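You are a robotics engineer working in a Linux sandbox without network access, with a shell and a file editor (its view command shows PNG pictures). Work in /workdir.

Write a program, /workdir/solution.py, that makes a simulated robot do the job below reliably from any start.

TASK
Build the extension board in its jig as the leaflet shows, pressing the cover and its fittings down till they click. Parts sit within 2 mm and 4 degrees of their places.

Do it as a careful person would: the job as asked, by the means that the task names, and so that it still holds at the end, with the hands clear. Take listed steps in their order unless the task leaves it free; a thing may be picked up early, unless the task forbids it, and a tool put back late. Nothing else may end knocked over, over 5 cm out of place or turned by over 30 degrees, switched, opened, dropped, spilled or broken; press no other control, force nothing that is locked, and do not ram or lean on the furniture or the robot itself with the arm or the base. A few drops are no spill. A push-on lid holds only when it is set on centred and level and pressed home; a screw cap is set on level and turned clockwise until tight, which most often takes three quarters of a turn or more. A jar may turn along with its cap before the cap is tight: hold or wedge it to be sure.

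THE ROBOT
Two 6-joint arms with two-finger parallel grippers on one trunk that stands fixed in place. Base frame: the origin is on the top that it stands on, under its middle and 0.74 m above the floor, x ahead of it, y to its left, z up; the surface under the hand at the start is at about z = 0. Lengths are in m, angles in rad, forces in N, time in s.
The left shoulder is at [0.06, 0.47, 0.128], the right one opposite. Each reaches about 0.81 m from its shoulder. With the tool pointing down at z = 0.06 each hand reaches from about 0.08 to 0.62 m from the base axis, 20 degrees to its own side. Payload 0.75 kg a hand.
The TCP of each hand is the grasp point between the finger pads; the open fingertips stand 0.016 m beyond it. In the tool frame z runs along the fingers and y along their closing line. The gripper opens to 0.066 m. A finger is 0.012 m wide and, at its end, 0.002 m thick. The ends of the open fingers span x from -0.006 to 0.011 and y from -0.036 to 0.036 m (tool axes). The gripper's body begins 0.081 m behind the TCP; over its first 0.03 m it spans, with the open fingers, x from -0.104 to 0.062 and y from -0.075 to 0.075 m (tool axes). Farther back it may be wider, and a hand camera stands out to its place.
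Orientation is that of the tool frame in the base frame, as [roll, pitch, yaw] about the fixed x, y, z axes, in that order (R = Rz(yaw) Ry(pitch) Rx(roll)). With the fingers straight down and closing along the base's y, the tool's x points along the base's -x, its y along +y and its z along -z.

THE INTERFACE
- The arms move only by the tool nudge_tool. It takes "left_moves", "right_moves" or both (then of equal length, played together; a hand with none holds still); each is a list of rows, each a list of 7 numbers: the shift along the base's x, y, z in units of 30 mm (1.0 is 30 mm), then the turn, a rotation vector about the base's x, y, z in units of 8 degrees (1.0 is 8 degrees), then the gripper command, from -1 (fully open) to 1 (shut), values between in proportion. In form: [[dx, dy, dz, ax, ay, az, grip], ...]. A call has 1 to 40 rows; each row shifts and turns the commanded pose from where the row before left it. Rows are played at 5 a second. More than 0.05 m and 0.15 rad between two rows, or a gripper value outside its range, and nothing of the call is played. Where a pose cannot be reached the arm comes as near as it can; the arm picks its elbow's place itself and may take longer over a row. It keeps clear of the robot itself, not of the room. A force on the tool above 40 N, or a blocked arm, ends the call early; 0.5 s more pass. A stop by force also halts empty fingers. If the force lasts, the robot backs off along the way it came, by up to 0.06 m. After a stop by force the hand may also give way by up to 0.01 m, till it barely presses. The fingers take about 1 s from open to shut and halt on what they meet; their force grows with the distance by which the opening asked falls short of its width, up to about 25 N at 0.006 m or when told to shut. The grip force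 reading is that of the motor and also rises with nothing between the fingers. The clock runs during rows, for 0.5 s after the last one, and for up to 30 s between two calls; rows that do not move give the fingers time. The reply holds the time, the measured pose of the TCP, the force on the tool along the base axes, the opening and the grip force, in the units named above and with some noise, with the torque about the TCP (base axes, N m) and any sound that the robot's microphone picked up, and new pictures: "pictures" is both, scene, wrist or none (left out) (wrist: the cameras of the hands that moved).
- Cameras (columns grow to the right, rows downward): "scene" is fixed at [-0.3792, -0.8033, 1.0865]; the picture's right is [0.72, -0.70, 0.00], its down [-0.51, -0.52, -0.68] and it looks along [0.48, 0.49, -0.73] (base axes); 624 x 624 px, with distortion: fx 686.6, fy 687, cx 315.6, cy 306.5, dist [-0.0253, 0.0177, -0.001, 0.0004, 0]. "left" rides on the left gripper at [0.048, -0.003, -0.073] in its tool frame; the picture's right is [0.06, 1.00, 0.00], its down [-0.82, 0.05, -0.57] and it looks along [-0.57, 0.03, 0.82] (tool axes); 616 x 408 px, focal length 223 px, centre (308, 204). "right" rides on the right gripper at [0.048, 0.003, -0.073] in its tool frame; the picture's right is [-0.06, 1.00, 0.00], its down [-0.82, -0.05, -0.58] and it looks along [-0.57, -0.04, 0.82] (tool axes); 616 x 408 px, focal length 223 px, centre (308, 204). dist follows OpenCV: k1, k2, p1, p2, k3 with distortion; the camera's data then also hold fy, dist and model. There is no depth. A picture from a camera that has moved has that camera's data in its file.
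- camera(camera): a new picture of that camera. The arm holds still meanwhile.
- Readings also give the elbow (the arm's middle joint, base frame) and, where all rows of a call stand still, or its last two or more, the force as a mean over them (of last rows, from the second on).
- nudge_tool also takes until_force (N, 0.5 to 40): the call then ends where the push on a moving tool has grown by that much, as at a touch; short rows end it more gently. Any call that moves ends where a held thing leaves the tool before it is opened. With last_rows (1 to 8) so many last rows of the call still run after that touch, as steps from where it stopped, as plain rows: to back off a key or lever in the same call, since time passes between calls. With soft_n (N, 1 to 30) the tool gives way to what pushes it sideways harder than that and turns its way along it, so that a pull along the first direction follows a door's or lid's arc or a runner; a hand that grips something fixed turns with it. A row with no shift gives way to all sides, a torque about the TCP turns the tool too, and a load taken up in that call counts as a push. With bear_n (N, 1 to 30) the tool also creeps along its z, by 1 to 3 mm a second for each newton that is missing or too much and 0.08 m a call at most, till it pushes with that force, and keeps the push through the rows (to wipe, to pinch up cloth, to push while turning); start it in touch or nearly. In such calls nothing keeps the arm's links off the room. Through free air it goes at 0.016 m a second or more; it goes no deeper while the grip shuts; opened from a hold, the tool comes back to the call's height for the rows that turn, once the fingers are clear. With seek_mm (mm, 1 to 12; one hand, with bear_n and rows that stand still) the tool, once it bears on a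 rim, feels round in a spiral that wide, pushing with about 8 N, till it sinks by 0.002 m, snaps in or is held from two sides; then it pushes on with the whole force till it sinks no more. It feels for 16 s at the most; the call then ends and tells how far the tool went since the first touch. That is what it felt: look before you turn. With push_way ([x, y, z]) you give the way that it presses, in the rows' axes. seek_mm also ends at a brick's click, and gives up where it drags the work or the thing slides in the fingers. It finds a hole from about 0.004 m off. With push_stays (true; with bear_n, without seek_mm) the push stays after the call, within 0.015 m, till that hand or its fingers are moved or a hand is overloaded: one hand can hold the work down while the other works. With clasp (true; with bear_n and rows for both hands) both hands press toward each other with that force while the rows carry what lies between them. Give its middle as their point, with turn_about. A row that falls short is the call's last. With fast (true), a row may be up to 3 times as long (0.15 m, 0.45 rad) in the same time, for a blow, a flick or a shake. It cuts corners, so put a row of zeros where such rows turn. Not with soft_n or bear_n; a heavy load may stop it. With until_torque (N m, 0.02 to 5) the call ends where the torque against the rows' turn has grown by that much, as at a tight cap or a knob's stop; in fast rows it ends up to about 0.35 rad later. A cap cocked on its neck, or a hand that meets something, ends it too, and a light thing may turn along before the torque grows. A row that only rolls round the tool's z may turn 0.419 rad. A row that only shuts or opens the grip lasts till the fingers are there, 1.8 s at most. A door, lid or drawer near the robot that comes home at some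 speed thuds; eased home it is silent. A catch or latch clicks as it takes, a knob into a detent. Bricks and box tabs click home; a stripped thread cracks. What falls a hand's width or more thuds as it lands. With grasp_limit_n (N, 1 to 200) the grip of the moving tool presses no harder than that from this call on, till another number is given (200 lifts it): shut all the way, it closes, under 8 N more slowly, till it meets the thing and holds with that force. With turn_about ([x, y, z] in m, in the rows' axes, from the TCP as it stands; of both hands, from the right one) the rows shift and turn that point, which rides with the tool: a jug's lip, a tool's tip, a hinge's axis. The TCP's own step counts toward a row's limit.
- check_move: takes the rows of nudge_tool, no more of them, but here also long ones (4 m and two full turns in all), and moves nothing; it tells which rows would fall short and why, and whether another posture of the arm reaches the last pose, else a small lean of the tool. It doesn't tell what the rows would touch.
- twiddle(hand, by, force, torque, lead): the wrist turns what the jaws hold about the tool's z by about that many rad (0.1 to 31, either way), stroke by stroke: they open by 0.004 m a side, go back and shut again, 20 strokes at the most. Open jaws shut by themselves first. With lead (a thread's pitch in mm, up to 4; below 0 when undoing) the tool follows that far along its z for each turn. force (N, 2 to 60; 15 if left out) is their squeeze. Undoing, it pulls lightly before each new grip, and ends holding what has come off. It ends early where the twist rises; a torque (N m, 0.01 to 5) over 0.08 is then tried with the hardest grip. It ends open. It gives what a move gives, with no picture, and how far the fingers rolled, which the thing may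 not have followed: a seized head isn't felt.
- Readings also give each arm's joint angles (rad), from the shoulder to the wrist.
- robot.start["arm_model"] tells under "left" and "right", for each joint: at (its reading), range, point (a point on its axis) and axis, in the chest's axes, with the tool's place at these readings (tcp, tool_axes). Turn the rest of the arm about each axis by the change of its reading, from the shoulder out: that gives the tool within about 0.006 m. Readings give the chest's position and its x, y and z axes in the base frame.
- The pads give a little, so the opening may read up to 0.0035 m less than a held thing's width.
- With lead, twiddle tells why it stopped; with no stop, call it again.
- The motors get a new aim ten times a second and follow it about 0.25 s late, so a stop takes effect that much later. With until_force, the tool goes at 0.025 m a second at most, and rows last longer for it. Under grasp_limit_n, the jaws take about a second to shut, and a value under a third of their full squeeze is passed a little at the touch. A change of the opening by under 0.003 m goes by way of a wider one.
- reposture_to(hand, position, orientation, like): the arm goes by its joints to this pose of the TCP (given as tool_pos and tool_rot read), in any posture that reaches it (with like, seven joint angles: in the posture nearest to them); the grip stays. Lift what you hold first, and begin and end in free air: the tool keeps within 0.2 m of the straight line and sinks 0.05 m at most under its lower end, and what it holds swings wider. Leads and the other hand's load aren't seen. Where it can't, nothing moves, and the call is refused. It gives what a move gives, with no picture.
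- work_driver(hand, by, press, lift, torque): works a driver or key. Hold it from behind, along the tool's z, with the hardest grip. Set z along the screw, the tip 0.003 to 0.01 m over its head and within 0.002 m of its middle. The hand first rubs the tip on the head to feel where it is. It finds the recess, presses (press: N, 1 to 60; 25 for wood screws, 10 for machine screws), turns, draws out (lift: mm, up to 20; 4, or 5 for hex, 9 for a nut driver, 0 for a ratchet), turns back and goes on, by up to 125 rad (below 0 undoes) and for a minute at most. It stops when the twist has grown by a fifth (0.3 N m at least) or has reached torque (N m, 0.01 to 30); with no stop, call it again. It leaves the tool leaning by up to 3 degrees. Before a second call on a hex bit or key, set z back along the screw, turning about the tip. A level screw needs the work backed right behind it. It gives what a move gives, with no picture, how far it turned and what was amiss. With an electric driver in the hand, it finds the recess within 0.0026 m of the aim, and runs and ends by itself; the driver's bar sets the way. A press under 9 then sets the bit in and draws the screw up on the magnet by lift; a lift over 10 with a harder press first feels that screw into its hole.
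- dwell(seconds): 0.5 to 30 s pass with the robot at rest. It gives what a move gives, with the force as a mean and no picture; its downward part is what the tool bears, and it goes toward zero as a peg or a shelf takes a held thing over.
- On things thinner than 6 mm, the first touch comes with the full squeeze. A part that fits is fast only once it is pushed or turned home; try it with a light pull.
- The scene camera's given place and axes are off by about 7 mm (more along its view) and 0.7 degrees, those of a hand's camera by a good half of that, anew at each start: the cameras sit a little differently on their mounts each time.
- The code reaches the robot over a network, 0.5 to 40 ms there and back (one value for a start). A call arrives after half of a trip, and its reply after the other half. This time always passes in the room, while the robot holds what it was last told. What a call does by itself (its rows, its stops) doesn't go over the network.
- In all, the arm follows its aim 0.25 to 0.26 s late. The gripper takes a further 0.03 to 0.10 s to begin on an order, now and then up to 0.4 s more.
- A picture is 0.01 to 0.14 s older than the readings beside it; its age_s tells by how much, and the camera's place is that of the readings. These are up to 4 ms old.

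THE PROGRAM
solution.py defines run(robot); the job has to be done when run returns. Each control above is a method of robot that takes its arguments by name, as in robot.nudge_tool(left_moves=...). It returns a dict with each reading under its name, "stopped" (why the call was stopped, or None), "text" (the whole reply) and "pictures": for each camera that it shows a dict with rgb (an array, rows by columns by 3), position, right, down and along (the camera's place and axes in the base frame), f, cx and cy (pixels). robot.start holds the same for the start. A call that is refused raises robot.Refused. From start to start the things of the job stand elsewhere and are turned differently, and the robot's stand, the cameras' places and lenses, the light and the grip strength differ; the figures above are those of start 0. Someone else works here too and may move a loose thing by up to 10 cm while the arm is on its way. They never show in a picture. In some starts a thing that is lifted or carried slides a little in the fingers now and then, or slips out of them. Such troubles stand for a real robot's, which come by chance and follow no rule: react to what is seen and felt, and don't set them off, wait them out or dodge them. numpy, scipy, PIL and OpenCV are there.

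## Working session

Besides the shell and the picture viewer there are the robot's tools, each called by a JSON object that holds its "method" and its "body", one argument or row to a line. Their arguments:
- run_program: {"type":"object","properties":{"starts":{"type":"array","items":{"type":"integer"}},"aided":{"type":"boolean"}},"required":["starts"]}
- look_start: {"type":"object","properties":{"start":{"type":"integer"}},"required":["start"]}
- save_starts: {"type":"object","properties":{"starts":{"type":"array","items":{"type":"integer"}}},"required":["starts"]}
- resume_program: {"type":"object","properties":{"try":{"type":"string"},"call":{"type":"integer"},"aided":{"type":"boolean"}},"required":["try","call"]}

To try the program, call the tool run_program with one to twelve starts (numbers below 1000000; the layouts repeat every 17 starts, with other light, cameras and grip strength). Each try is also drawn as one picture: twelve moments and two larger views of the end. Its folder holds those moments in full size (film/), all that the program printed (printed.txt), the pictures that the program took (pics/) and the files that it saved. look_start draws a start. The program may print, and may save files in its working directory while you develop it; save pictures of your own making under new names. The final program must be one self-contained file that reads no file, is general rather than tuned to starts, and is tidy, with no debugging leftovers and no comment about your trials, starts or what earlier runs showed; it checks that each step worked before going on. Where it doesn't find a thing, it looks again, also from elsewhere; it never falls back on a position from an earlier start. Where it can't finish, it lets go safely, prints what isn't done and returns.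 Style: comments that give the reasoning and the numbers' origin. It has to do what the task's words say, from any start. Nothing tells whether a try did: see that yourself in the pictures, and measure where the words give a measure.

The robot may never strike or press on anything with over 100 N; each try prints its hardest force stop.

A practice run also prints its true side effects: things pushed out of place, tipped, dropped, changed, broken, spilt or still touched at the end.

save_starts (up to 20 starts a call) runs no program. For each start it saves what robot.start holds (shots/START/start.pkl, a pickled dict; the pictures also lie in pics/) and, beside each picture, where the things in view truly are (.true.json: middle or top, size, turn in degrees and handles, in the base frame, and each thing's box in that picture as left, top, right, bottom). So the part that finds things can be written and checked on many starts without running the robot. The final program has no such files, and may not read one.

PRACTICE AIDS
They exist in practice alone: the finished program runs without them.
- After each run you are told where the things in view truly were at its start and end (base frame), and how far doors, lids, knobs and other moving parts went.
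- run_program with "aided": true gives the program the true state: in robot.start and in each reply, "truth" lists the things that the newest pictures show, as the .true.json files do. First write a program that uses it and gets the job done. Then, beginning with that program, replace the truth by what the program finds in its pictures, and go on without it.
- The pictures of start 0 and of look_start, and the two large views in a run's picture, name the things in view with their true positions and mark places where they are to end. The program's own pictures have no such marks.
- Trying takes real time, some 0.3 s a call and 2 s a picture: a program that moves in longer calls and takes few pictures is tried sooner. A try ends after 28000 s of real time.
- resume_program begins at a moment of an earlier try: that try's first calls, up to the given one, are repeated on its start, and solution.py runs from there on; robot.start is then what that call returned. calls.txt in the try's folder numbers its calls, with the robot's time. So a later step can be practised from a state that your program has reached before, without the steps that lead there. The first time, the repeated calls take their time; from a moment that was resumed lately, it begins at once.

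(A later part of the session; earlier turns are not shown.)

```bash
cd /workdir && cat src/j_lookout.py src/i_search.py
```

```text
from i_search import *
#<
LOG = []  #dev
# ---------------------------------------------------------------------------------------------
# Keeping track: every picture confirms, moves, adds or removes things, and adds to the calibration.
# ---------------------------------------------------------------------------------------------

def about_middle(rest, angle):
    """The change of a thing's pose that turns it on the spot."""
    return inv(rest.T) @ flat(0, 0, 0, angle) @ rest.T


def turned_like(kind, T, model):
    """Of the poses that cannot be told from T, the one nearest to `model`."""
    yaw, step = yaw_of(inv(T) @ model), 2 * np.pi / kind.turns
    return T @ flat(0, 0, 0, yaw if kind.turns == ROUND else step * round(yaw / step))


Find = collections.namedtuple("Find", "merit rest fit lead askew")


def best_of(finds):
    """A plain face matches anything of its colour, so the finds with more edges are preferred."""
    most = max(find.fit.count for find in finds)
    return max(finds, key=lambda find: find.merit - find.fit.quality * (1 - np.sqrt(find.fit.count / most)))


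class Lookout:
    def __init__(self, arms, room):
        self.arms, self.room, self.calibration = arms, room, Calibration(arms)
        self.jig = self.board = None  # the jig, and the frame in which the parts have their places
        self.play = np.eye(4)         # between the two: the shell lies loosely between the stops
        self.tied = False             # whether both arms know the jig well enough to fit it unsought
        self.fallen = set()           # the kinds of which one may lie any way up

    def calibrate(self, view, fit, landmark):
        self.calibration.add(view, fit, landmark)
        if self.jig:
            self.set_board(self.calibration.jig, self.calibration.jig @ self.play)
        for thing in self.room.things:
            if thing.sighting:
                self.put_down(thing)
        for arm in self.arms:
            arm.carry_along()

    def set_board(self, jig, board):
        self.jig.T, self.board = jig, board
        for thing in self.room.built():
            thing.T = board @ thing.seat

    def put_down(self, thing):
        """Sets a thing's pose from its sighting, sliding it along the line of sight onto its support."""
        arm, q, seen = thing.sighting
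        camera = arm.tool_at(q) @ arm.mount
        T, eye = camera @ seen, camera[:3, 3]
        if thing.doubt is None:
            middle = carry(T, Z * min(thing.kind.top, 20))
            foot = self.room.height(T[None, :3, 3], thing.kind)[0]
            shift = (middle - eye) * (foot - T[2, 3]) / (middle - eye)[2]
            T = flat(*(T[:3, 3] + shift), yaw_of(T))
        thing.T = T

    def see_fingers(self, arm):
        view, seen = arm.view(fingers=True), inv(arm.mount)
        fit = fit_body(view, finger_body(arm.gap), seen, 2 * self.calibration.doubt(view, seen, "fingers"))
        if fit.quality > 0.45:
            self.calibrate(view, fit, "fingers")

    def rests(self, kind):
        return rests_of(kind) if kind in self.fallen else rests_of(kind)[:1]

    def askew(self, rest, T):
        """Whether a thing may lie tilted at this pose: on its side, or fallen against another."""
        kind = rest.kind
        return not rest.upright or kind in self.fallen and (
            self.room.obstacles(self.room.loose(kind)).gaps(carry(T, load_points(kind)))[1:] < 3).any()

    def fit_near(self, search, rest, T, askew):
        """Fits the edges of a thing that the search has placed at T, right to within 3 px."""
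        view, kind = search.view, rest.kind
        seen, height = inv(view.camera) @ T, (T @ inv(rest.T))[2, 3]
        give = (5, 8) if askew else (0.5, 0.5) if height > 1 else (0.2, 0.2)  # in height and in tilt
        turn = 1 if kind.turns == ROUND and rest.upright else 20
        # Only large things show their distance better than the calibration knows it.
        doubt = (self.calibration.doubt(view, seen) * (2 if kind.gauge or kind is LEAFLET else 0.3)
                 + reframe(inv(rest.T), spread((30, 30, give[0]), (give[1], give[1], turn))))
        points = carry(inv(rest.T), rest.probes)
        points = points[view.shows(view.project(carry(seen, points))) | (np.arange(PROBES) % 20 == 0)]
        J = np.transpose([(view.project(carry(seen @ from_twist(step), points))
                           - view.project(carry(seen, points))).ravel() / 1e-4 for step in 1e-4 * np.eye(6)])
        slack = max(3, 1.5 * view.f / np.linalg.norm(seen[:3, 3]))
        doubt = np.linalg.inv(np.linalg.inv(doubt) + J.T @ J / len(points) / slack ** 2)
        starts = [T]
        if askew:
            # It may lean on something, and then lies higher and nearer along the line of sight.
            middle, lying = carry(T, points.mean(0)), T
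            for _ in range(3):
                sight = middle - view.camera[:3, 3]
                rise = carry(lying, points.mean(0))[2] - middle[2]
                lying = self.room.dropped(kind, pose(sight * rise / sight[2]) @ T)
            starts.append(lying)
        return max((fit_body(view, kind.body, inv(view.camera) @ start, doubt, search.scene) for start in starts),
                   key=lambda fit: fit.quality)

    def fit_again(self, search, thing):
        """One picture says little about a tilted thing along its line of sight; earlier ones fill in."""
        view = search.view
        seen = inv(view.camera) @ thing.T
        doubt = 2 * reframe(inv(thing.T), thing.doubt) + self.calibration.doubt(view, seen)
        return fit_body(view, thing.kind.body, seen, doubt, search.scene)

    def appraise(self, search, rest, score, T, known=None):
        """Fits a thing at those turns that leave its outline alike. Returns the best, if it convinces.

        If it is a `known` thing, what earlier pictures have told of its turn and its tilt counts too.
        """
        kind, askew, lead = rest.kind, self.askew(rest, T), known.lead if known else 0
        count = (4 if kind is SOCKET and abs(rest.T[2, 2]) > 0.9
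                 else 2 if kind in (JIG, SHELL, COVER, SWITCH) and rest.upright else 1)
        fits = [self.fit_near(search, rest, T @ about_middle(rest, 2 * np.pi * k / count), askew) for k in range(count)]
        if known and known.doubt is not None and askew:
            fits[0] = max((self.fit_again(search, known), 0.05), (fits[0], 0), key=lambda e: e[0].quality + e[1])[0]
        merits = [fit.quality * np.sqrt(fit.count) for fit in fits] + [0]
        merits[0] += lead
        fit, lead = fits[np.argmax(merits[:-1])], np.diff(sorted(merits))[-1]
        # The limits lie between the values of true things and of what they can be mistaken for.
        least, total = {JIG: 0.35, FUSE: 0.45, BLOCK: 0.4}.get(kind, 0.3), 0.8
        if kind in STRIPS.values():  # thin, and its brass glints; only the tab tells which one it is
            least, total = 0.12, 0.62 if kind is STRIPS["black"] else 0.45
            tab = search.view.project(carry(fit.T, kind.grip_at + [[x, 0, z] for x in (-4, 0, 4) for z in (0, 4)]))
            match = likeness(search.view.sample(tab[None])[0], kind.mesh.colours[-1], 0.14, 0.3, 2)
            if (match * search.view.shows(tab)).mean() < 0.35:
                least = 1
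        good = fit.quality > least and score + fit.quality > total and (kind is not JIG or lead > 1)
        LOG.append(['fit' if good else 'reject', kind.name, rests_of(kind).index(rest), score, fit.quality, fit.count, lead, T[:3, 3]])  #dev
        # Most things stand upright, so another rest has to match clearly better.
        return Find(score + fit.quality + 0.05 * rest.upright, rest, fit, lead, askew) if good else None

    def adopt(self, search, thing, find):
        view, kind, fit = search.view, thing.kind, find.fit
        seen = turned_like(kind, fit.T, inv(view.camera) @ thing.T) if find.rest.upright else fit.T
        thing.rest, thing.lead = find.rest, find.lead
        thing.doubt = reframe(view.camera @ fit.T, fit.doubt) if find.askew else None
        thing.distance, thing.merit = np.linalg.norm(seen[:3, 3]), max(thing.merit, find.merit)
        thing.confirmed = view, find.merit
        search.explain([(kind.mesh, seen)])
        if kind is JIG:
            self.calibrate(view, fit, "jig")
            return
        thing.sighting = view.arm, view.q, seen
        self.put_down(thing)
        if kind.gauge and not find.askew and thing.T[2, 3] < 1 and fit.quality > 0.45 and fit.count > 40:
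            self.calibrate(view, fit, "table")

    def check(self, search, thing, closely):
        """Looks for a known thing near its place. It is forgotten if that place is plainly empty."""
        view, rest, kind = search.view, thing.rest, thing.kind
        place, seen = rest.place(thing.T)[None], inv(view.camera) @ thing.T
        in_sight, clear = search.pixels(rest, place)[1][0, :PROBES].mean(), command(view.camera, place, rest.radius)[0]
        if in_sight > 0.2 and clear > 0:
            error = np.sqrt(np.trace(self.calibration.doubt(view, seen, "jig")[:3, :3])) if self.jig else 20
            within, finds = min(6 + 1.5 * error + thing.distance / 80 + 6 * (thing.doubt is not None), 40), []
            score, share, T = search.locate(rest, min(0.8 * in_sight, 0.6), thing.T, within)
            shift = np.linalg.norm((rest.place(T) - place[0])[:2]) if score > 0.15 else np.inf
            there = shift < 2.5 * within
            if there:
                found = inv(view.camera) @ T
                if shift < 5 and score > 0.4:
                    seen = found
                if share > 0.3 and (closely or shift > 8 or score < 0.4 or kind.radius > 100
                                    or np.linalg.norm(found[:3, 3]) < 0.85 * thing.distance):
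                    finds.append(self.appraise(search, rest, score, T, thing))
                    there = score > 0.5
            if kind.grips and kind.radius > 80 and (closely or score < 0.5):
                # A long part that has been moved along itself still half matches at its old place.
                other_score, share, T = search.locate(rest, 0.35)
                if other_score > max(score + 0.1, 0.4) and share > 0.3:
                    finds.append(self.appraise(search, rest, other_score, T))
            if closely and kind in self.fallen:  # from afar, its way up and its turn may have been mistaken
                for other in rests_of(kind):
                    score, share, T = search.locate(other, 0.6, flat(*place[0]) @ other.T, within, any_turn=True)
                    if score > 0.25:
                        finds.append(self.appraise(search, other, score, T))
            if any(finds):
                return self.adopt(search, thing, best_of([find for find in finds if find]))
            if not there and in_sight > 0.7 and clear > 0.7 and kind is not JIG:
                probes = carry(seen @ inv(rest.T), rest.probes)
                if (view.cast(search.scene, view.project(probes))[1] > probes[:, 2] - 12).mean() > 0.8:
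                    LOG.append(['lost', kind.name, score, share, thing.T[:3, 3]])  #dev
                    return self.room.things.remove(thing)
        search.explain([(kind.mesh, seen)])

    def discover(self, search, kind):
        """Looks for a thing that is not known yet, and tells whether one was found."""
        least_share, finds = 0.3 if kind is LEAFLET else 0.5 if kind.radius > 100 else 0.75, []
        for rest in self.rests(kind):
            tried = []
            for _ in range(3 if rest.upright else 2):
                score, share, T = search.locate(rest, least_share, tried=tried)
                if score < 0.25:
                    break
                tried.append(T)
                find = share >= least_share and self.appraise(search, rest, score, T)
                # One more than there should be is either one that has been moved, or the truer find.
                if find and (sum(thing.kind is kind for thing in self.room.things) < COUNTS[kind] or any(
                        np.linalg.norm((thing.T - T)[:2, 3]) < 130 or thing.merit < find.merit
                        for thing in self.room.loose(kind))):
                    finds.append(find)
                    break
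        if not finds:
            return False
        find = best_of(finds)
        thing = Thing(find.rest, search.view.camera @ find.fit.T)
        # Two parts cannot fill the same space: the one that matches this picture better is kept.
        for other in [other for other in self.room.things if other.seat is None and overlap(thing, other)]:
            if other.confirmed[0] is search.view and other.confirmed[1] >= find.merit:
                return False
            LOG.append(['lost to overlap', other.kind.name, other.T[:3, 3]])  #dev
            self.room.things.remove(other)
        LOG.append(['new', kind.name, rests_of(kind).index(find.rest), find.merit, thing.T[:3, 3]])  #dev
        self.room.things.append(thing)
        if kind is JIG:
            self.jig, self.calibration.state[24:] = thing, (*thing.T[:2, 3], yaw_of(thing.T))
        self.adopt(search, thing, find)
        return True

    def register(self, view):
        """Fits the jig with all that is built into it, then the board alone. These poses, unlike the
        calibration's, hold to a few tenths of a millimetre near where the hand is now."""
        built, seen = self.room.built(), inv(view.camera) @ self.calibration.jig
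        board = [(thing.kind.mesh, thing.seat) for thing in built]
        fit = fit_body(view, JIG.body + [(mesh, self.play @ seat) for mesh, seat in board], seen,
                       2 * self.calibration.doubt(view, seen, "jig"), self.scene(view, built + [self.jig]))
        trace('reg', fit.quality, fit.count, tw(inv(seen) @ fit.T))  #dev
        if fit.quality < 0.3 or fit.count < 40:
            return False
        self.calibrate(view, fit, "jig")
        self.set_board(view.camera @ fit.T, view.camera @ fit.T @ self.play)
        if board:
            alone = fit_body(view, board, fit.T @ self.play, spread((0.6, 0.6, 0.3), (0.2, 0.1, 0.25)),
                             self.scene(view, built))
            play = inv(fit.T) @ alone.T
            trace('board', alone.quality, alone.count, tw(play))  #dev
            if alone.quality > 0.3 and alone.count > 100:
                self.play = flat(*np.clip(play[:2, 3], -1.5, 1.5), 0, yaw_of(play))
                self.set_board(self.jig.T, view.camera @ alone.T)
        return True

    def scene(self, view, without):
        return [(thing.kind.mesh, inv(view.camera) @ thing.T) for thing in self.room.things if thing not in without]

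    def see_in_hand(self, arm, pushed=False):
        """Measures the held part's pose in the tool, and tells how well the picture matches it.

        The camera cannot tell a part that hangs lower from one shifted toward it. But its weight only
        lets a part sink and pivot between the pads; it is shifted only when it has been `pushed`.
< truncated lines 257-278 >
... at some pose beside it."""
        self.register(view)
        kind, seen = thing.kind, inv(view.camera) @ thing.T
        # A part that has caught on a rim has one end up by its depth.
        tilt = min(np.degrees(kind.depth / kind.radius), 12)
        there, beside = (fit_body(view, kind.body, seen, doubt, self.scene(view, [thing])) for doubt in (
            spread((0.5, 0.5, 0.7), (0.4, min(tilt / 12, 0.4), 0.4)), spread((3, 1.5, 4), (4, tilt / 2, tilt / 3))))
        off = np.linalg.norm(carry(inv(seen) @ beside.T, kind.mesh.corners) - kind.mesh.corners, axis=1).max()
        trace('seat', kind.name, there.quality, beside.quality, there.count, off, tw(inv(seen) @ there.T), tw(inv(seen) @ beside.T))  #dev
        trace('truth', truth_of(thing, view.arm.reply))  #dev
        return (there.count > 30 and there.quality > (0.2 if kind in STRIPS.values() else 0.3)
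                and (off < 3.5 or there.quality > beside.quality - 0.05))

    def observe(self, view, target=None):
        search, kinds = Search(view, self.room), SOUGHT
        if self.tied:
            if command(view.camera, self.jig.T[None, :3, 3], JIG.radius) > 0:
                self.register(view)
            search.explain([(thing.kind.mesh, inv(view.camera) @ thing.T) for thing in [self.jig] + self.room.built()])
            kinds = [kind for kind in SOUGHT if kind is not JIG]
        for kind in kinds:
            for thing in sorted(self.room.loose(kind), key=lambda thing: thing is target):
                self.check(search, thing, thing is target)
            for _ in range(COUNTS[kind] - sum(thing.kind is kind for thing in self.room.built())):
                if kind in (JIG, LEAFLET) and self.room.loose(kind) or not self.discover(search, kind):
                    break
        for entry in LOG: trace(*entry)  #dev
        LOG.clear()  #dev
        return search
from h_room import *
#<
# ---------------------------------------------------------------------------------------------
# Finding things. A pose is judged by probes: points on the thing's top, which should show its
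# colours where nothing known explains them, and points round it, which should show what is known.
# ---------------------------------------------------------------------------------------------

def likeness(pixels, colour, slack=0.07, darkest=0.5, brightest=1.7):
    """1 for pixels that have this colour in some light; 0.6 where the hue is `slack` rad off."""
    scale = np.clip((pixels * colour).sum(-1) / (colour * colour).sum(-1), darkest, brightest)
    miss = ((pixels - scale[..., None] * colour) ** 2).sum(-1)
    return np.exp(-0.5 * miss / (16 + slack ** 2 * (pixels ** 2).sum(-1)))


def command(camera, places, radius=0):
    """How well a camera makes out things at these places: 0 too far or too slanting, 1 well."""
    way = camera[:3, 3] - places[:, :3]
    distance = np.linalg.norm(way, axis=1)
    return np.clip(np.minimum((560 + radius / 2 - distance) / 160, (way[:, 2] / distance - 0.45) / 0.3), 0, 1)


class Rest:
    """One way for a thing to lie on a level surface: `T` is its pose over the point (0, 0, 0)."""

    def __init__(self, kind, turn):
        corners = kind.mesh.corners @ turn.T
        low, high = corners.min(0), corners.max(0)
        self.kind, self.upright = kind, turn[2, 2] > 0.9
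        self.T = pose(-np.r_[(low + high)[:2] / 2, low[2]], turn)
        half, self.top = (high - low)[:2] / 2, (high - low)[2]
        self.radius = np.linalg.norm(half)
        pitch = np.clip(self.radius / 100, 0.25, 0.7)  # about 200 pixels to its length
        eye = View.from_above(pitch)
        grid = np.stack(np.meshgrid(*[np.arange(-h, h) for h in half / pitch + 2]), -1)
        colour, depth, owner = eye.cast([(kind.mesh, inv(eye.camera) @ self.T)], grid.reshape(-1, 2))
        self.palette, label = np.unique(colour.round(), axis=0, return_inverse=True)
        label = label.reshape(grid.shape[:2])
        inner = ndimage.distance_transform_edt(ndimage.morphological_gradient(label, 2) == 0) * pitch
        # Probes keep off the blurred borders, and small patches of colour get more than their share.
        height = np.where(owner == 0, eye.camera[2, 3] - depth, np.inf)
        weight = (np.minimum(inner + pitch / 2, 3).ravel() ** 2 * np.exp(np.minimum(height, 25) / 20)
                  * (height < 85) * (likeness(colour, TABLE, 0.02, 0.3) < 0.9))
        weight /= np.sqrt(np.bincount(label.ravel(), weight) + 1e-9)[label.ravel()]
        chosen = np.searchsorted(np.cumsum(weight), (np.arange(PROBES) + 0.5) / PROBES * weight.sum())
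        self.probes = carry(eye.camera, eye.rays(grid.reshape(-1, 2)[chosen]) * depth[chosen, None])
        self.labels = label.ravel()[chosen]
        # Each place round it is probed at its foot's height and at its top's: one of them is in sight.
        outline = oblong(*(2 * half + 8), 0, radius=min(half.min(), 6) + 3)
        run = np.r_[0, np.cumsum(np.linalg.norm(outline - np.roll(outline, -1, 0), axis=1))]
        ring = np.transpose([np.interp(np.arange(RING) / RING * run[-1], run, np.r_[c, c[0]]) for c in outline.T])
        self.points = np.vstack([self.probes, ring, ring + Z * min(self.top, 30)])

    def place(self, T):
        """(x, y, z, yaw) of the spot that the thing lies on at pose T."""
        spot = T @ inv(self.T)
        return np.r_[spot[:3, 3], yaw_of(spot)]


PROBES, RING = 80, 24


@functools.cache
def rests_of(kind):
    """Upright first, then the ways in which a part may have fallen. Long ones don't stand on end."""
    turns = [0 * X]
    if kind.grips:
        turns += [X * QUARTER, X * np.pi]
    if kind.grips and kind.turns != ROUND:
        turns += [-X * QUARTER] + [Y * QUARTER, -Y * QUARTER] * int(kind.radius < 50)
    return [Rest(kind, rot(turn)) for turn in turns]


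class Search:
    """Looks for things in one picture. `plain` is how well the known explains each pixel."""

    def __init__(self, view, room):
        self.view, self.room, self.scene = view, room, []
        self.random = np.random.default_rng(0)
        self.blind = view.hidden.copy()
        self.plain = likeness(view.rgb, TABLE.astype(np.float32), 0.033, 0.42, 1.7)
        v, u = np.nonzero((self.plain < 0.7) & ~self.blind)
        eye, feet = view.camera[:3, 3], view.ground(np.c_[u, v], 0)
        for x, y, radius, height in FIXTURES:
            # The point of each ray, below the fixture's top, that comes nearest to its axis.
            way, off = eye[:2] - feet[:, :2], [x, y] - feet[:, :2]
            share = np.clip((way * off).sum(1) / (way * way).sum(1), 0, min(height / eye[2], 1))
            self.blind[v, u] |= np.hypot(*(off - share[:, None] * way).T) < radius + 5
        # The robot's outline is known only roughly, so whatever dark adjoins it is left out too.
        self.blind |= ndimage.binary_dilation(self.blind, iterations=12, mask=(view.rgb.max(2) < 75) & (self.plain < 0.7))
        self.spots, self.matches = np.nonzero((self.plain < 0.7) & ~self.blind), {}
        # Floor and walls lie outside the hull of the table's colour.
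        table = cv2.findNonZero(cv2.erode(np.uint8((self.plain > 0.7) & ~self.blind), np.ones((7, 7))))
        self.table = np.zeros(self.blind.shape, np.uint8)
        if table is not None:
            cv2.fillConvexPoly(self.table, cv2.convexHull(table), 1)

    def match(self, colour):
        if tuple(colour) not in self.matches:
            self.matches[tuple(colour)] = likeness(self.view.rgb[self.spots], colour)
        return self.matches[tuple(colour)]

    def explain(self, items):
        """Takes in meshes with their poses in the camera, so that only what is new stands out."""
        view, (height, width) = self.view, self.blind.shape
        self.scene = self.scene + items
        grid = np.stack(np.meshgrid(np.arange(0, width, 2), np.arange(0, height, 2)), -1) + 0.5
        corners = view.project(np.vstack([carry(T, mesh.corners) for mesh, T in items]))
        inside = ((grid > corners.min(0) - 2) & (grid < corners.max(0) + 2)).all(-1)
        if not inside.any():
            return
        colour, owner = np.tile(np.float32(TABLE), inside.shape + (1,)), np.full(inside.shape, -1)
        colour[inside], _, owner[inside] = view.cast(items, grid[inside])
        near = cv2.resize(cv2.dilate(np.uint8(owner >= 0), np.ones((5, 5))), (width, height)) > 0
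        if items[0][0] is LEAFLET.mesh:  # its drawings of the parts must not be taken for them
            self.blind |= near
            return
        tinted = colour.copy()
        for index in range(len(items)):  # the light and the exposure tint each thing a little
            own = (owner == index) & ~self.blind[::2, ::2]
            if own.sum() > 200:
                gain = np.median(view.rgb[::2, ::2][own] / colour[own], axis=0) + 0.01
                tinted[owner == index] *= np.clip(gain / gain.mean(), 0.85, 1.15) * np.clip(gain.mean(), 0.7, 1.4)
        colour, tinted = (cv2.resize(image, (width, height)) for image in (colour, tinted))
        v, u = (index[near[self.spots]] for index in self.spots)
        for image, dv, du in ((colour, 0, 0), *((tinted, *step) for step in ((0, 0), (2, 0), (-2, 0), (0, 2), (0, -2)))):
            drawn = image[np.clip(v + dv, 0, height - 1), np.clip(u + du, 0, width - 1)]
            self.plain[v, u] = np.maximum(self.plain[v, u], likeness(view.rgb[v, u], drawn, 0.06, 0.3, 1.6))
        self.plain[v, u] = np.maximum(self.plain[v, u], view.rgb[v, u].max(1) < 35)  # deep shadow

    def pixels(self, rest, places):
        """For each place (x, y, z, yaw), the rest's points as flat pixel indices, and which show."""
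        view, (x, y, z) = self.view, np.float32(rest.points.T)
        place = np.float32(places).T[..., None]
        c, s = np.cos(place[3]), np.sin(place[3])
        world = (place[0] + c * x - s * y, place[1] + s * x + c * y, place[2] + z)
        right, down, along = (row[3] + sum(a * b for a, b in zip(row, world))
                              for row in np.float32(inv(view.camera)[:3]))
        scale = np.float32(view.f) / np.maximum(along, 1)
        u, v = (np.int32(a * scale + np.float32(middle + 0.5)) for a, middle in zip((right, down), view.centre))
        shown = (u > 0) & (u < view.size[0]) & (v > 0) & (v < view.size[1])
        index = (v * view.size[0] + u) * shown
        return index, shown & ~self.blind.ravel()[index]

    def judge(self, rest, gains, places):
        """Each place's score, at most 1, and the share of its points that are in sight."""
        index, shown = self.pixels(rest, places)
        gain = (gains[rest.labels, index[:, :PROBES]] * shown[:, :PROBES]).sum(1)
        round_it = np.where(shown, self.plain.ravel()[index], -1)[:, PROBES:].reshape(-1, 2, RING).max(1)
        clutter = np.where(round_it < 0, 0, 1 - round_it).sum(1)
        top, ring = shown[:, :PROBES].mean(1), (round_it >= 0).mean(1)
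        if rest.kind is LEAFLET:  # it hides what is round it
            clutter, ring = 0, top
        return (gain / PROBES / (top + 0.1) - 0.8 * clutter / RING / (ring + 0.1)) * 1.1, np.minimum(top, ring)

    def locate(self, rest, least_share, near=None, within=8, tried=(), any_turn=False):
        """The best place, anywhere or `within` so many mm of a pose: (score, share in sight, pose)."""
        plain, random = self.plain[self.spots], self.random
        gains = np.tile(-0.6 * self.plain, (len(rest.palette), 1, 1))
        places = [np.zeros((0, 4))]
        for label in np.unique(rest.labels):
            gain = 0.25 + 0.75 * self.match(rest.palette[label]) - plain
            gains[label][self.spots] = np.maximum(gain, -0.6)
            # Guesses put a probe on a pixel of its colour, at any turn.
            v, u = (index[(gain > 0.6) & ~self.blind[self.spots]] for index in self.spots)
            feet = self.view.ground(np.c_[u, v], 10)
            fitting = (self.table[v, u] > 0) & self.room.holds(feet) & (command(self.view.camera, feet) > 0)
            if near is None and fitting.sum() > 5:
                probes = np.repeat(rest.probes[rest.labels == label], min(10 + fitting.sum() // 4, 25), 0)
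                pick = random.choice(np.flatnonzero(fitting), len(probes))
                uv, yaw = np.c_[u[pick], v[pick]], random.uniform(-np.pi, np.pi, len(probes))
                if rest.kind is LEAFLET:  # it faces the robot
                    yaw = yaw / 6 - QUARTER
                floor = self.room.height(self.view.ground(uv, probes[:, 2:]), rest.kind)
                spot = self.view.ground(uv, (probes[:, 2] + floor)[:, None])
                spot = spot[:, 0] + 1j * spot[:, 1] - (probes[:, 0] + 1j * probes[:, 1]) * np.exp(1j * yaw)
                places.append(np.c_[spot.real, spot.imag, floor, yaw])
        if near is not None:
            places.append(rest.place(near) + random.normal(size=(400, 4)) * random.uniform(0, 1, (400, 1))
                          * [within, within, 0, 0.1])
            places[-1][:, 3] += any_turn * random.uniform(-np.pi, np.pi, 400)
        places, gains = np.vstack(places), gains.reshape(len(gains), -1)
        # The best guesses breed, in ever finer steps. Unrelated ones are kept so as not to get stuck.
        for size in (0.12 * rest.radius + 2, 0.06 * rest.radius + 1.5, 0.02 * rest.radius + 1, 1, 0):
            places = places[self.room.holds(places) & (command(self.view.camera, places, rest.radius) > 0)]
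            for T in tried:
                places = places[np.linalg.norm(places - rest.place(T), axis=1) > 25]
            places[:, 2] = self.room.height(places, rest.kind)
            if not len(places):
                return 0, 0, None
            score, share = self.judge(rest, gains, places)
            # Where a picture leaves the place open, as along a half-seen part, the expected one wins.
            astray = 0 if near is None else np.linalg.norm((places - rest.place(near))[:, :2], axis=1) / within
            order = np.argsort(2 * np.maximum(least_share + 0.05 - share, 0) + 0.04 * astray - 0.2 * share - score)
            if not size or score[order[0]] < 0.05:
                break
            cells = np.round(places[order] / [3 * size, 3 * size, np.inf, 3 * size / rest.radius])
            places = places[order[np.sort(np.unique(cells[:200], axis=0, return_index=True)[1])[:12]]]
            # Copies turned end for end about the topmost probes keep a tab in place.
            pivot = rest.probes[rest.probes[:, 2] > rest.probes[:, 2].max() - 1, :2].mean(0) @ [1, 1j]
            shift = 2 * pivot * np.exp(1j * places[:3, 3])
            places = np.vstack([places, places[:3] + np.c_[shift.real, shift.imag, 0 * shift.real, np.pi + 0 * shift.real]])
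            steps = random.normal(size=(360, 4)) * [size, size, 0, size / rest.radius]
            places = np.vstack([places, np.tile(places, (360, 1))[:360] + steps * random.uniform(0.2, 1, (360, 1))])
        return score[order[0]], share[order[0]], flat(*places[order[0]]) @ rest.T
```

```bash
cd /workdir && cat src/d_vision.py src/c_models.py
```

```text
from c_models import *
#<
# ---------------------------------------------------------------------------------------------
# Fitting meshes to a picture. Across every visible edge of a mesh, the colour profile that the
# meshes predict is slid over the picture's; the pose that explains most matches is then sought.
# ---------------------------------------------------------------------------------------------

STEP = 0.5   # px between the points of a profile
HALF = 7     # points on each side of an edge that a predicted profile has


def slopes(profiles):
    """Colour slopes along profiles. Shadows change only brightness, so its slope counts less."""
    slope = np.diff(profiles, axis=1)
    hue = ndimage.gaussian_filter1d(profiles[:, 1:] + profiles[:, :-1], 2 / STEP, 1, mode="nearest") + 4
    hue /= np.linalg.norm(hue, axis=2, keepdims=True)
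    brightening = (slope * hue).sum(2, keepdims=True)
    return slope - brightening * hue + 0.5 * brightening / np.sqrt(3)


class View:
    """One picture of a hand camera. `camera` is its best known pose in the base frame."""

    def __init__(self, picture, camera):
        self.rgb = np.asarray(picture["rgb"], np.float32)[..., :3]
        # Exposure and colour cast differ between pictures; the green table serves as a grey card.
        sample = self.rgb[::4, ::4].reshape(-1, 3)
        green = sample[(sample[:, 1] > 1.1 * sample[:, ::2].max(1)) & (sample[:, 1] > 45)]
        if len(green) > 150:
            self.rgb = self.rgb * (TABLE / np.median(green, axis=0)).astype(np.float32)
        self.f = picture["f"]
        self.centre = np.array([picture["cx"], picture["cy"]]) - 0.5  # pixel middles are whole
        self.size = np.array(self.rgb.shape[1::-1])
        self.camera = camera
        self.hidden = np.zeros(self.rgb.shape[:2], bool)
        self.toplight = 0.5  # share of the light on level faces that upright ones do not get

    @staticmethod
    def from_above(pitch):
        """An empty view from 100 m up, which is as good as a plan with `pitch` mm to the pixel."""
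        return View(dict(rgb=np.zeros((1, 1, 3)), f=1e5 / pitch, cx=0.5, cy=0.5), pose((0, 0, 1e5), np.diag([-1, 1, -1])))

    def project(self, points):
        return points[..., :2] / np.maximum(points[..., 2:], 1e-3) * self.f + self.centre

    def rays(self, uv):
        uv = np.asarray(uv, float)
        return np.concatenate([(uv - self.centre) / self.f, np.ones(uv.shape[:-1] + (1,))], -1)

    def ground(self, uv, z):
        """Where the rays through these pixels meet the level plane at height z."""
        rays = self.rays(uv) @ self.camera[:3, :3].T
        reach = (z - self.camera[2, 3]) / np.minimum(rays[..., 2:], -1e-3)
        return self.camera[:3, 3] + rays * reach

    def shows(self, uv, margin=1):
        inside = ((uv >= margin) & (uv <= self.size - 1 - margin)).all(-1)
        pixel = np.clip(np.round(uv), 0, self.size - 1).astype(int)
        return inside & ~self.hidden[pixel[..., 1], pixel[..., 0]]

    def sample(self, uv):
        uv = uv.astype(np.float32)
        return cv2.remap(np.asarray(self.rgb, np.float32), uv[..., 0], uv[..., 1], cv2.INTER_CUBIC,
                         borderMode=cv2.BORDER_REPLICATE)

    def cast(self, scene, uv):
        """Colour, depth and index of what `scene` (mesh, pose in camera) shows at these pixels."""
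        order = np.argsort(uv[:, 0])
        u, v = uv[order].T
        rays = self.rays(uv[order])
        colour = np.tile(np.array(TABLE, float), (len(u), 1))
        depth, owner = np.full(len(u), np.inf), np.full(len(u), -1)
        for index, (mesh, T) in enumerate(scene):
            corners = carry(T, mesh.corners)
            normals = mesh.normals @ T[:3, :3].T
            offsets = (normals * carry(T, mesh.anchors)).sum(1)
            pixels = self.project(corners)
            low = np.minimum.reduceat(pixels, mesh.starts)
            high = np.maximum.reduceat(pixels, mesh.starts)
            first, last = np.searchsorted(u, low[:, 0]), np.searchsorted(u, high[:, 0])
            wanted = ((offsets < 0) & (last > first) & (high[:, 1] > v.min()) & (low[:, 1] < v.max())
                      & (np.maximum.reduceat(corners[:, 2], mesh.starts) > 1))
            if not wanted.any():
                continue
            walls = np.cross(corners, carry(T, mesh.successors))
            shade = 0.5 + self.toplight * np.clip(normals @ self.camera[2, :3], -0.3, 1)
            for f in np.flatnonzero(wanted):
                rows = v[first[f]:last[f]]
                hit = first[f] + np.flatnonzero((rows >= low[f, 1]) & (rows <= high[f, 1]))
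                for k, span in enumerate(mesh.spans[f]):
                    if len(hit):
                        hit = hit[((rays[hit] @ walls[span].T).max(1) <= 0) == (k == 0)]
                if len(hit):
                    along = offsets[f] / (rays[hit] @ normals[f])
                    nearer = along < depth[hit]
                    hit = hit[nearer]
                    depth[hit], owner[hit] = along[nearer], index
                    colour[hit] = mesh.colours[f] * shade[f]
        back = np.argsort(order)
        return colour[back], depth[back], owner[back]

    def edge_points(self, mesh, T, spacing):
        """Points on the outline and creases of a mesh, with the edge's normal in the picture."""
        eye = inv(T)[:3, 3]
        facing = ((eye - mesh.anchors) * mesh.normals).sum(1) > 0
        seen = facing[mesh.sides].sum(1)
        edges = mesh.edges[(seen == 1) | ((seen == 2) & mesh.sharp)]
        a, b = mesh.corners[edges], mesh.successors[edges]
        # Steps of at most 0.5 mm are thinned to the wanted spacing, which is in pixels.
        counts = np.ceil(np.linalg.norm(b - a, axis=1) / 0.5).astype(int)
        which = np.repeat(np.arange(len(edges)), counts)
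        share = (np.arange(len(which)) - (np.cumsum(counts) - counts)[which] + 0.5) / counts[which]
        points = a[which] + (b - a)[which] * share[:, None]
        in_camera = carry(T, points)
        uv = self.project(in_camera)
        tangent = self.project(carry(T, points + ((b - a) / counts[:, None])[which])) - uv
        length = np.linalg.norm(tangent, axis=1) * ((in_camera[:, 2] > 15) & self.shows(uv, 3))
        keep = np.flatnonzero(np.diff(np.floor(np.cumsum(length) / spacing), prepend=0))
        normal = tangent[keep, ::-1] * [-1, 1] / length[keep, None]
        return points[keep], uv[keep], normal, edges[which[keep]], share[keep]


class Edges:
    """The visible edge points of one body, each with its match score at every offset."""

    def __init__(self, view, body, T, others, reach, spacing, most=450):
        self.view = view
        scene = [(mesh, T @ place) for mesh, place in body] + others
        found = [view.edge_points(mesh, T @ place, spacing) for mesh, place in body]
        X = np.vstack([carry(place, f[0]) for (_, place), f in zip(body, found)])
        uv, normal, self.edge, self.share = (np.concatenate([f[k] for f in found]) for k in (1, 2, 3, 4))
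        self.piece = np.repeat(np.arange(len(body)), [len(f[0]) for f in found])
        keep = np.arange(len(X))
        if len(X):
            beside = uv[:, None] + normal[:, None] * np.array([-0.1, 0.1])[:, None]
            colour, depth, _ = view.cast(scene, beside.reshape(-1, 2))
            keep = np.flatnonzero((depth.reshape(-1, 2).max(1) > carry(T, X)[:, 2] - 0.3)
                                  & (np.abs(colour[::2] - colour[1::2]).max(1) > 14)
                                  & view.shows(uv + 2.5 * normal) & view.shows(uv - 2.5 * normal))
        self.visible = len(keep)
        if len(keep) > most:
            keep = keep[np.linspace(0, len(keep) - 1, most).astype(int)]
        self.X, self.uv, self.normal = X[keep], uv[keep], normal[keep]
        self.edge, self.share, self.piece = self.edge[keep], self.share[keep], self.piece[keep]
        self.count = len(keep)
        # Parallel edges share their errors, so many of their points count as only twenty. This also
        # keeps the few edges across a long part from being outvoted by those along it.
        self.vote = 1 / (1 + ((self.normal @ self.normal.T) ** 12).sum(1) / 20)
        if self.count:
            self._match(scene, int(reach / STEP))

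    def _match(self, scene, reach):
        view, uv, normal = self.view, self.uv[:, None], self.normal[:, None]

        def line(half):
            return uv + normal * ((np.arange(-half, half) + 0.5) * STEP)[:, None]

        predicted = view.cast(scene, line(HALF).reshape(-1, 2))[0].reshape(self.count, -1, 3)
        window = np.hanning(2 * HALF + 1)[1:-1, None] ** 0.5
        predicted = slopes(ndimage.gaussian_filter1d(predicted, 1.0 / STEP, 1, mode="nearest"))
        predicted *= window
        expected = np.linalg.norm(predicted, axis=(1, 2)) + 1e-6
        points, tangent = line(HALF + reach), normal[..., ::-1] * [-1, 1]
        actual = slopes(sum(view.sample(points + k * tangent) for k in (-0.8, 0, 0.8)) / 3)
        actual *= view.shows(points)[:, 1:, None]
        slides = np.lib.stride_tricks.sliding_window_view(actual, 2 * HALF - 1, axis=1)
        match = np.einsum("nsct,ntc->ns", slides, predicted * window / expected[:, None, None])
        energy = np.einsum("nsct,nsct,t->ns", slides, slides, window[:, 0] ** 2)
        # Correlation, damped where the picture's edge is far weaker than predicted or than noise.
        floor = (0.15 * expected[:, None]) ** 2 + 2.0 ** 2
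        self.score = np.maximum(match / np.sqrt(energy + floor), 0) ** 2
        left, mid, right = match[:, :-2], match[:, 1:-1], match[:, 2:]
        peak = (mid > left) & (mid >= right)
        shift = 0.5 * (left - right) / np.minimum(left - 2 * mid + right, -1e-6)
        self.reach = reach
        self.peak_at = (np.arange(1 - reach, reach) + np.where(peak, shift, 0)) * STEP
        self.peak_score = np.where(peak, self.score[:, 1:-1], 0)

    def offsets(self, T):
        """How far the points have moved across their edges at pose T, and its derivative."""
        points = carry(T, self.X)
        moved = ((self.view.project(points) - self.uv) * self.normal).sum(1)
        pull = np.c_[self.normal, -(self.normal * points[:, :2]).sum(1) / points[:, 2]]
        pull = (pull * self.view.f / points[:, 2:]) @ T[:3, :3]
        return moved, np.c_[pull, np.cross(self.X, pull)]

    def nearest(self, moved, width):
        """For each point the best peak within about `width` px: its distance and its weight."""
        miss = self.peak_at - moved[:, None]
        weight = self.peak_score ** 2 * np.exp(-0.5 * (miss / width) ** 2)
        best = weight.argmax(1), np.arange(self.count)
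        return miss[best[::-1]], weight[best[::-1]]


class Fit:
    """A body's pose in the camera, what the picture says about it, and how well it matches."""

    def __init__(self, T):
        self.T, self.quality, self.count, self.surprise = T, 0.0, 0, 0.0
        self.information, self.gradient, self.doubt = np.zeros((6, 6)), np.zeros(6), None


def settle(edges, T, expected, stiffness, widths):
    """Robust Gauss-Newton steps from T, held to the expected pose by its uncertainty."""
    fit = Fit(T)
    for width in widths:
        moved, J = edges.offsets(fit.T)
        miss, weight = edges.nearest(moved, width)
        weight = weight * edges.vote / 0.25 ** 2  # a clear edge is found to a quarter of a pixel
        fit.information, gradient = J.T @ (J * weight[:, None]), J.T @ (weight * miss)
        step = np.linalg.solve(fit.information + stiffness,
                               gradient - stiffness @ to_twist(inv(expected) @ fit.T))
        fit.T, fit.gradient = fit.T @ from_twist(step), gradient - fit.information @ step
    fit.quality = np.average(np.sqrt(edges.nearest(edges.offsets(fit.T)[0], 0.6)[1]), weights=edges.vote)
    fit.count, fit.doubt = edges.visible, np.linalg.inv(fit.information + stiffness)
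    fit.edges = edges  #dev
    off = to_twist(inv(expected) @ fit.T)
    fit.surprise = off @ stiffness @ off
    return fit


def fit_body(view, body, expected, doubt, others=(), spacing=2.5, rounds=2):
    """Fits `body` (meshes with their places) near the `expected` pose in the camera's frame.

    `doubt` is the covariance of that pose as a twist in the body's frame, and `others` are meshes
    with poses in the camera's frame that hide the body or show behind it.
    """
    others, stiffness, fit = list(others), np.linalg.inv(doubt), Fit(expected)
    root = np.linalg.cholesky((doubt + doubt.T) / 2)
    middle = np.mean([carry(place, (m.low + m.high) / 2) for m, place in body], 0)
    blur = np.sqrt(np.linalg.eigvalsh(doubt[:3, :3])[-1]) * view.f / np.linalg.norm(carry(expected, middle))
    edges = Edges(view, body, expected, others, np.clip(3 * blur + 3, 5, 30), spacing, 250)
    if edges.count < 8:
        return fit
    # Many poses are tried on the score curves at once, in ever smaller clouds round the best.
    J = edges.offsets(expected)[1] @ root
    random, best = np.random.default_rng(0), np.zeros((1, 6))
    scale = max(np.sqrt((J ** 2).sum(1).mean()), 0.5)
    for size in (1.3, 0.5, 0.2, 0.08):
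        if size < 1 and size * scale < 0.4:
            break
        tried = np.vstack([best, best[np.arange(900) % len(best)] + size * random.normal(size=(900, 6))])
        slack = int(np.clip(0.5 * size * scale / STEP, 1, 7))
        curves = ndimage.gaussian_filter1d(ndimage.maximum_filter1d(edges.score, slack, 1), slack / 2, 1)
        at = np.round(tried @ J.T / STEP).astype(int) + edges.reach
        curves = np.pad(curves, ((0, 0), (1, 1)))
        merit = curves[np.arange(edges.count), np.clip(at + 1, 0, 2 * edges.reach + 2)] @ edges.vote / edges.vote.sum()
        best = tried[np.argsort(0.003 * (tried ** 2).sum(1) - merit)[:12]]
    fit = max((settle(edges, expected @ from_twist(root @ guess), expected, stiffness, (2, 1.5, 1, 0.7))
               for guess in best[:3]), key=lambda f: f.quality - 0.003 * f.surprise)
    for _ in range(rounds):
        edges = Edges(view, body, fit.T, others, 4, spacing)
        if edges.count < 8:
            return Fit(expected)
        fit = settle(edges, fit.T, expected, stiffness, (1.5, 1, 0.7, 0.5, 0.5))
    return fit
from b_mesh import *
#<
# ---------------------------------------------------------------------------------------------
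# The things of the job. Each frame lies in the middle of the foot. On the board, x runs from the
# inlet to the far end and y away from the robot, as in the leaflet's view from above. Sizes are
# the parts' own, in mm. Colours are those of level faces beside a table that looks like TABLE.
# ---------------------------------------------------------------------------------------------

TABLE, WOOD, DARK = np.array([110, 140, 110]), np.array([160, 105, 52]), np.array([50, 48, 46])
WHITE, BLUE, RED = np.array([250, 248, 232]), np.array([84, 168, 235]), np.array([205, 52, 42])
GREEN, BRASS, STEEL = np.array([55, 150, 75]), np.array([110, 85, 22]), np.array([140, 155, 132])
ORANGE, YELLOW = np.array([245, 133, 45]), np.array([230, 185, 37])

JIG_TOP, SHELL_TOP, COVER_TOP = 10, 22, 50   # heights over the table once assembled
RECESS, SLOT = 8, 7                          # depth of the shell's channels and of the stand's slots
CHANNELS = {"red": -16, "green": 0, "black": 16}
WINDOWS = (-39, 7, 53, 99)
STRIP_COLOURS = {"red": RED, "green": GREEN, "black": DARK}
TABS = {"red": -46, "green": 0, "black": 46}
LEAFLET_LEAN = 30 * DEG


def jig_mesh():
    m, top = Mesh(), JIG_TOP
    label = m.mark(oblong(50, 12, top, -70, -44.2), RED)
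    m.solid([oblong(329, 109.6, z, radius=2.6) for z in (0, top)], WOOD, [label])
    m.box(14, 24, top, top + 5.5, RED, -155.3)
    stop = ((top, 0), (top + 4, 0), (top + 8, 3))  # height, and set-back of the chamfered inner side
    for x, side in itertools.product((-108, 108), (-1, 1)):
        m.solid([oblong(24, 10 - c, z, x, side * (34.7 + c / 2)) for z, c in stop], DARK)
    for end, y, width in ((1, 0, 40), (-1, -21, 12), (-1, 21, 12)):
        m.solid([oblong(10 - c, width, z, end * (136.7 + c / 2), y) for z, c in stop], DARK)
    return m.done()


def shell_mesh():
    m = Mesh()
    holes = [m.pit(oblong(19.8, 33.4, 12, -92), RECESS, 0.8 * WHITE, 0.7 * WHITE)]
    for name, y in CHANNELS.items():
        holes.append(m.pit(oblong(177.4, 6.4, 12, 30, y), RECESS, 0.8 * WHITE, 0.58 * WHITE))
        holes.append(m.mark(oblong(9, 9, 12, -67.1, y), STRIP_COLOURS[name]))
    m.solid([oblong(262, 58, z, radius=3.2) for z in (0, 12)], WHITE, holes)
    m.box(3, 21.6, 2, 12, DARK, -132.5)
    for x, y in itertools.product((-124.7, 124.7), (-22.1, 22.1)):
        m.solid([circle(r, z, x, y, 8) for r, z in ((2.8, 12), (2.8, 18.5), (1, 22))], WHITE)
    return m.done()


def cover_mesh():
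    m = Mesh()
    holes = [oblong(35.2, 39.3, 28, x) for x in WINDOWS] + [oblong(15.2, 23.2, 28, -79)]
    holes += [circle(4.5, 28, -109, 13.5), circle(5.5, 28, -109, -13.5)]
    m.solid([oblong(262, 58, z, radius=3.4) for z in (0, 28)], BLUE,
            [m.pit(hole, 4, 0.5 * BLUE) for hole in holes])
    m.pit(oblong(252, 50, 24), 23.9, 0.25 * BLUE, 0.45 * TABLE)
    return m.done()


def strip_mesh(name):
    m = Mesh()
    m.box(176, 5.1, 0, 8, STRIP_COLOURS[name])
    m.box(174, 3.2, 8, 9.6, 1.1 * BRASS)
    for x, y in itertools.product(WINDOWS, (-2, 2)):
        m.box(10, 0.8, 8, 13.5, 1.1 * BRASS, x - 30, y)
    m.box(15.7, 7.8, 8, 22.7, STRIP_COLOURS[name], TABS[name])
    return m.done()


def terminal_mesh():
    m = Mesh()
    screws = [m.mark(circle(2.75, 18.4, x, y, 10), 0.7 * BRASS) for x in (-4.5, 4.5) for y in (-10, 0, 10)]
    m.solid([oblong(18.2, 32, z) for z in (0, 18.4)], ORANGE, screws)
    return m.done()


def socket_mesh():
    m = Mesh()
    holes = [m.mark(circle(r, 19, x, y, 12), 0.7 * DARK)
             for r, x, y in ((3.9, 0, 11.2), (2.9, -9.5, -11), (2.9, 9.5, -11))]
    m.box(34, 38, 0, 11, 0.6 * WHITE)
    m.solid([oblong(39.6, 45.6, z, radius=2.5) for z in (11, 19)], WHITE, holes)
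    return m.done()


def switch_mesh():
    m = Mesh()
    m.box(14, 22, 0, 11, DARK)
    m.box(19, 28, 11, 18.8, DARK)
    rocker = oblong(13, 20.7, 20.8)
    rocker[:, 2] += 1.2 * np.sign(rocker[:, 1])
    m.solid([oblong(13, 20.7, 18.8), rocker], RED)
    return m.done()


def turned_mesh(stem, head, colour):
    m = Mesh()
    m.solid([circle(stem, z) for z in (0, head[0][1])], STEEL)
    m.solid([circle(r, z) for r, z in head], colour)
    return m.done()


def stand_mesh():
    m = Mesh()
    slots = [m.pit(oblong(179.4, 7.2, 12, 0, y), SLOT, 0.7 * WOOD, 0.45 * WOOD) for y in (-33, 0, 33)]
    m.solid([oblong(200, 100, z, radius=3) for z in (0, 12)], WOOD, slots)
    return m.done()


def block_mesh():
    m = Mesh()
    holes = [m.mark(circle(5, 14, x, 0, 12), 0.25 * WOOD) for x in (-22, 22)]
    m.solid([oblong(90, 40, z, radius=3) for z in (0, 14)], WOOD, holes)
    return m.done()


def leaflet_mesh():
    """The easel's face with its two large drawings. Its frame lies in the middle of the front edge."""
    m = Mesh()

    def leaning(outline):
        return np.array([[x, y * np.sin(LEAFLET_LEAN), y * np.cos(LEAFLET_LEAN)] for x, y, *_ in outline])

    jigs = leaning(oblong(181, 62, 0, 102, 47)), leaning([(-175, 60), (-52, 13), (-20, 36), (-150, 86)])
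    boards = leaning(oblong(146, 35, 0, 102, 47)), leaning([(-152, 60), (-56, 27), (-41, 41), (-142, 79)])
    for jig, board in zip(jigs, boards):
        m.face(jig, 0.75 * WOOD, [m.mark(board, 0.7 * BLUE)])
    m.face(leaning(oblong(420, 306, 0, 0, 153)), 0.85 * WHITE, jigs)
    return m.done()


def finger_mesh(side):
    """A finger's blade in the tool's frame, with the inner side of its tip at y = 0."""
    m, rings = Mesh(), []
    for z, front, back, inner, outer in ((-43, 20.4, -22.3, 5.9, 27.5), (15, 9.0, -0.9, -0.1, 1.7)):
        ring = np.array([[front, outer, z], [back, outer, z], [back, inner, z], [front, inner, z]])
        rings.append((ring * [1, side, 1])[::side])
    m.solid(rings, 0.6 * DARK)
    m.done().sharp[:] = False  # its dark faces cannot be told apart: only the outline is of use
    return m


FINGERS = {side: finger_mesh(side) for side in (1, -1)}
FINGERTIP = np.array([4.0, 0, 15.5])  # midway between the middles of both tips, in the tool's frame


class Kind:
    """What is known about one sort of thing.

    grips: (turn of the closing line from the part's y, width there); grip_at: where the fingertips
    go; slide: how far along x the grip may be moved; turns: turns about z that leave it the same;
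    depth: how far it goes into its place; clicks: whether it has to be pressed home.
    """

    def __init__(self, name, mesh, grips=(), grip_at=(0, 0, 0), slide=0, turns=1, depth=0, clicks=False):
        self.name, self.mesh, self.grips, self.grip_at = name, mesh, grips, np.array(grip_at, float)
        self.slide, self.turns, self.depth, self.clicks = slide, turns, depth, clicks
        self.body = [(mesh, np.eye(4))]
        self.top = mesh.high[2]
        self.radius = np.linalg.norm(np.maximum(mesh.high, -mesh.low)[:2])
        self.gauge = 35 < (mesh.high - mesh.low)[1] < 120  # broad and level, so of use for the calibration


QUARTER = np.pi / 2
ROUND = 12  # a round part is tried at this many turns
JIG, LEAFLET = Kind("jig", jig_mesh()), Kind("leaflet", leaflet_mesh())
STAND, BLOCK = Kind("strip stand", stand_mesh(), turns=2), Kind("small parts stand", block_mesh(), turns=2)
# The fingertips stay 1 to 3 mm over whatever the part comes to rest in.
SHELL = Kind("shell", shell_mesh(), [(0, 58)], (0, 0, 3), slide=40, depth=8)
COVER = Kind("cover", cover_mesh(), [(0, 58)], (0, 0, 11), slide=40, depth=10, clicks=True)
STRIPS = {name: Kind(name + " strip", strip_mesh(name), [(0, 8)], (TABS[name], 0, 14.5),
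                     turns=1 if TABS[name] else 2, depth=RECESS) for name in CHANNELS}
TERMINAL = Kind("terminal block", terminal_mesh(), [(0, 32), (QUARTER, 18)], (0, 0, 9.5),
                turns=2, depth=RECESS)
SOCKET = Kind("socket", socket_mesh(), [(0, 46), (QUARTER, 40)], (0, 0, 11), depth=11, clicks=True)
SWITCH = Kind("switch", switch_mesh(), [(0, 28), (QUARTER, 19)], (0, 0, 11), depth=11, clicks=True)
LENS = Kind("pilot lens", turned_mesh(3.8, ((6, 9), (6, 18), (4, 20.7)), YELLOW),
            [(k * np.pi / 6, 12) for k in range(6)], (0, 0, 9), turns=ROUND, depth=9, clicks=True)
FUSE = Kind("fuse holder", turned_mesh(4.8, ((7, 9), (7, 21.3)), DARK),
            [(k * np.pi / 6, 14) for k in range(6)], (0, 0, 9), turns=ROUND, depth=9, clicks=True)

# The leaflet's steps in their order: each part with its place in the jig's frame.
STEPS = ([(SHELL, flat(0, 0, JIG_TOP))]
         + [(STRIPS[name], flat(30, y, SHELL_TOP - RECESS)) for name, y in CHANNELS.items()]
         + [(TERMINAL, flat(-92, 0, SHELL_TOP - RECESS)), (COVER, flat(0, 0, SHELL_TOP))]
         + [(kind, flat(x, y, COVER_TOP - kind.depth)) for kind, x, y in
            [(SOCKET, x, 0) for x in WINDOWS] + [(SWITCH, -79, 0), (LENS, -109, 13.5), (FUSE, -109, -13.5)]])
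# Large things are sought first, so that no piece of them is taken for a small one.
SOUGHT = (LEAFLET, JIG, STAND, COVER, SHELL, BLOCK, SOCKET, TERMINAL, *STRIPS.values(), SWITCH, LENS, FUSE)
COUNTS = {kind: len(WINDOWS) if kind is SOCKET else 1 for kind in SOUGHT}
```

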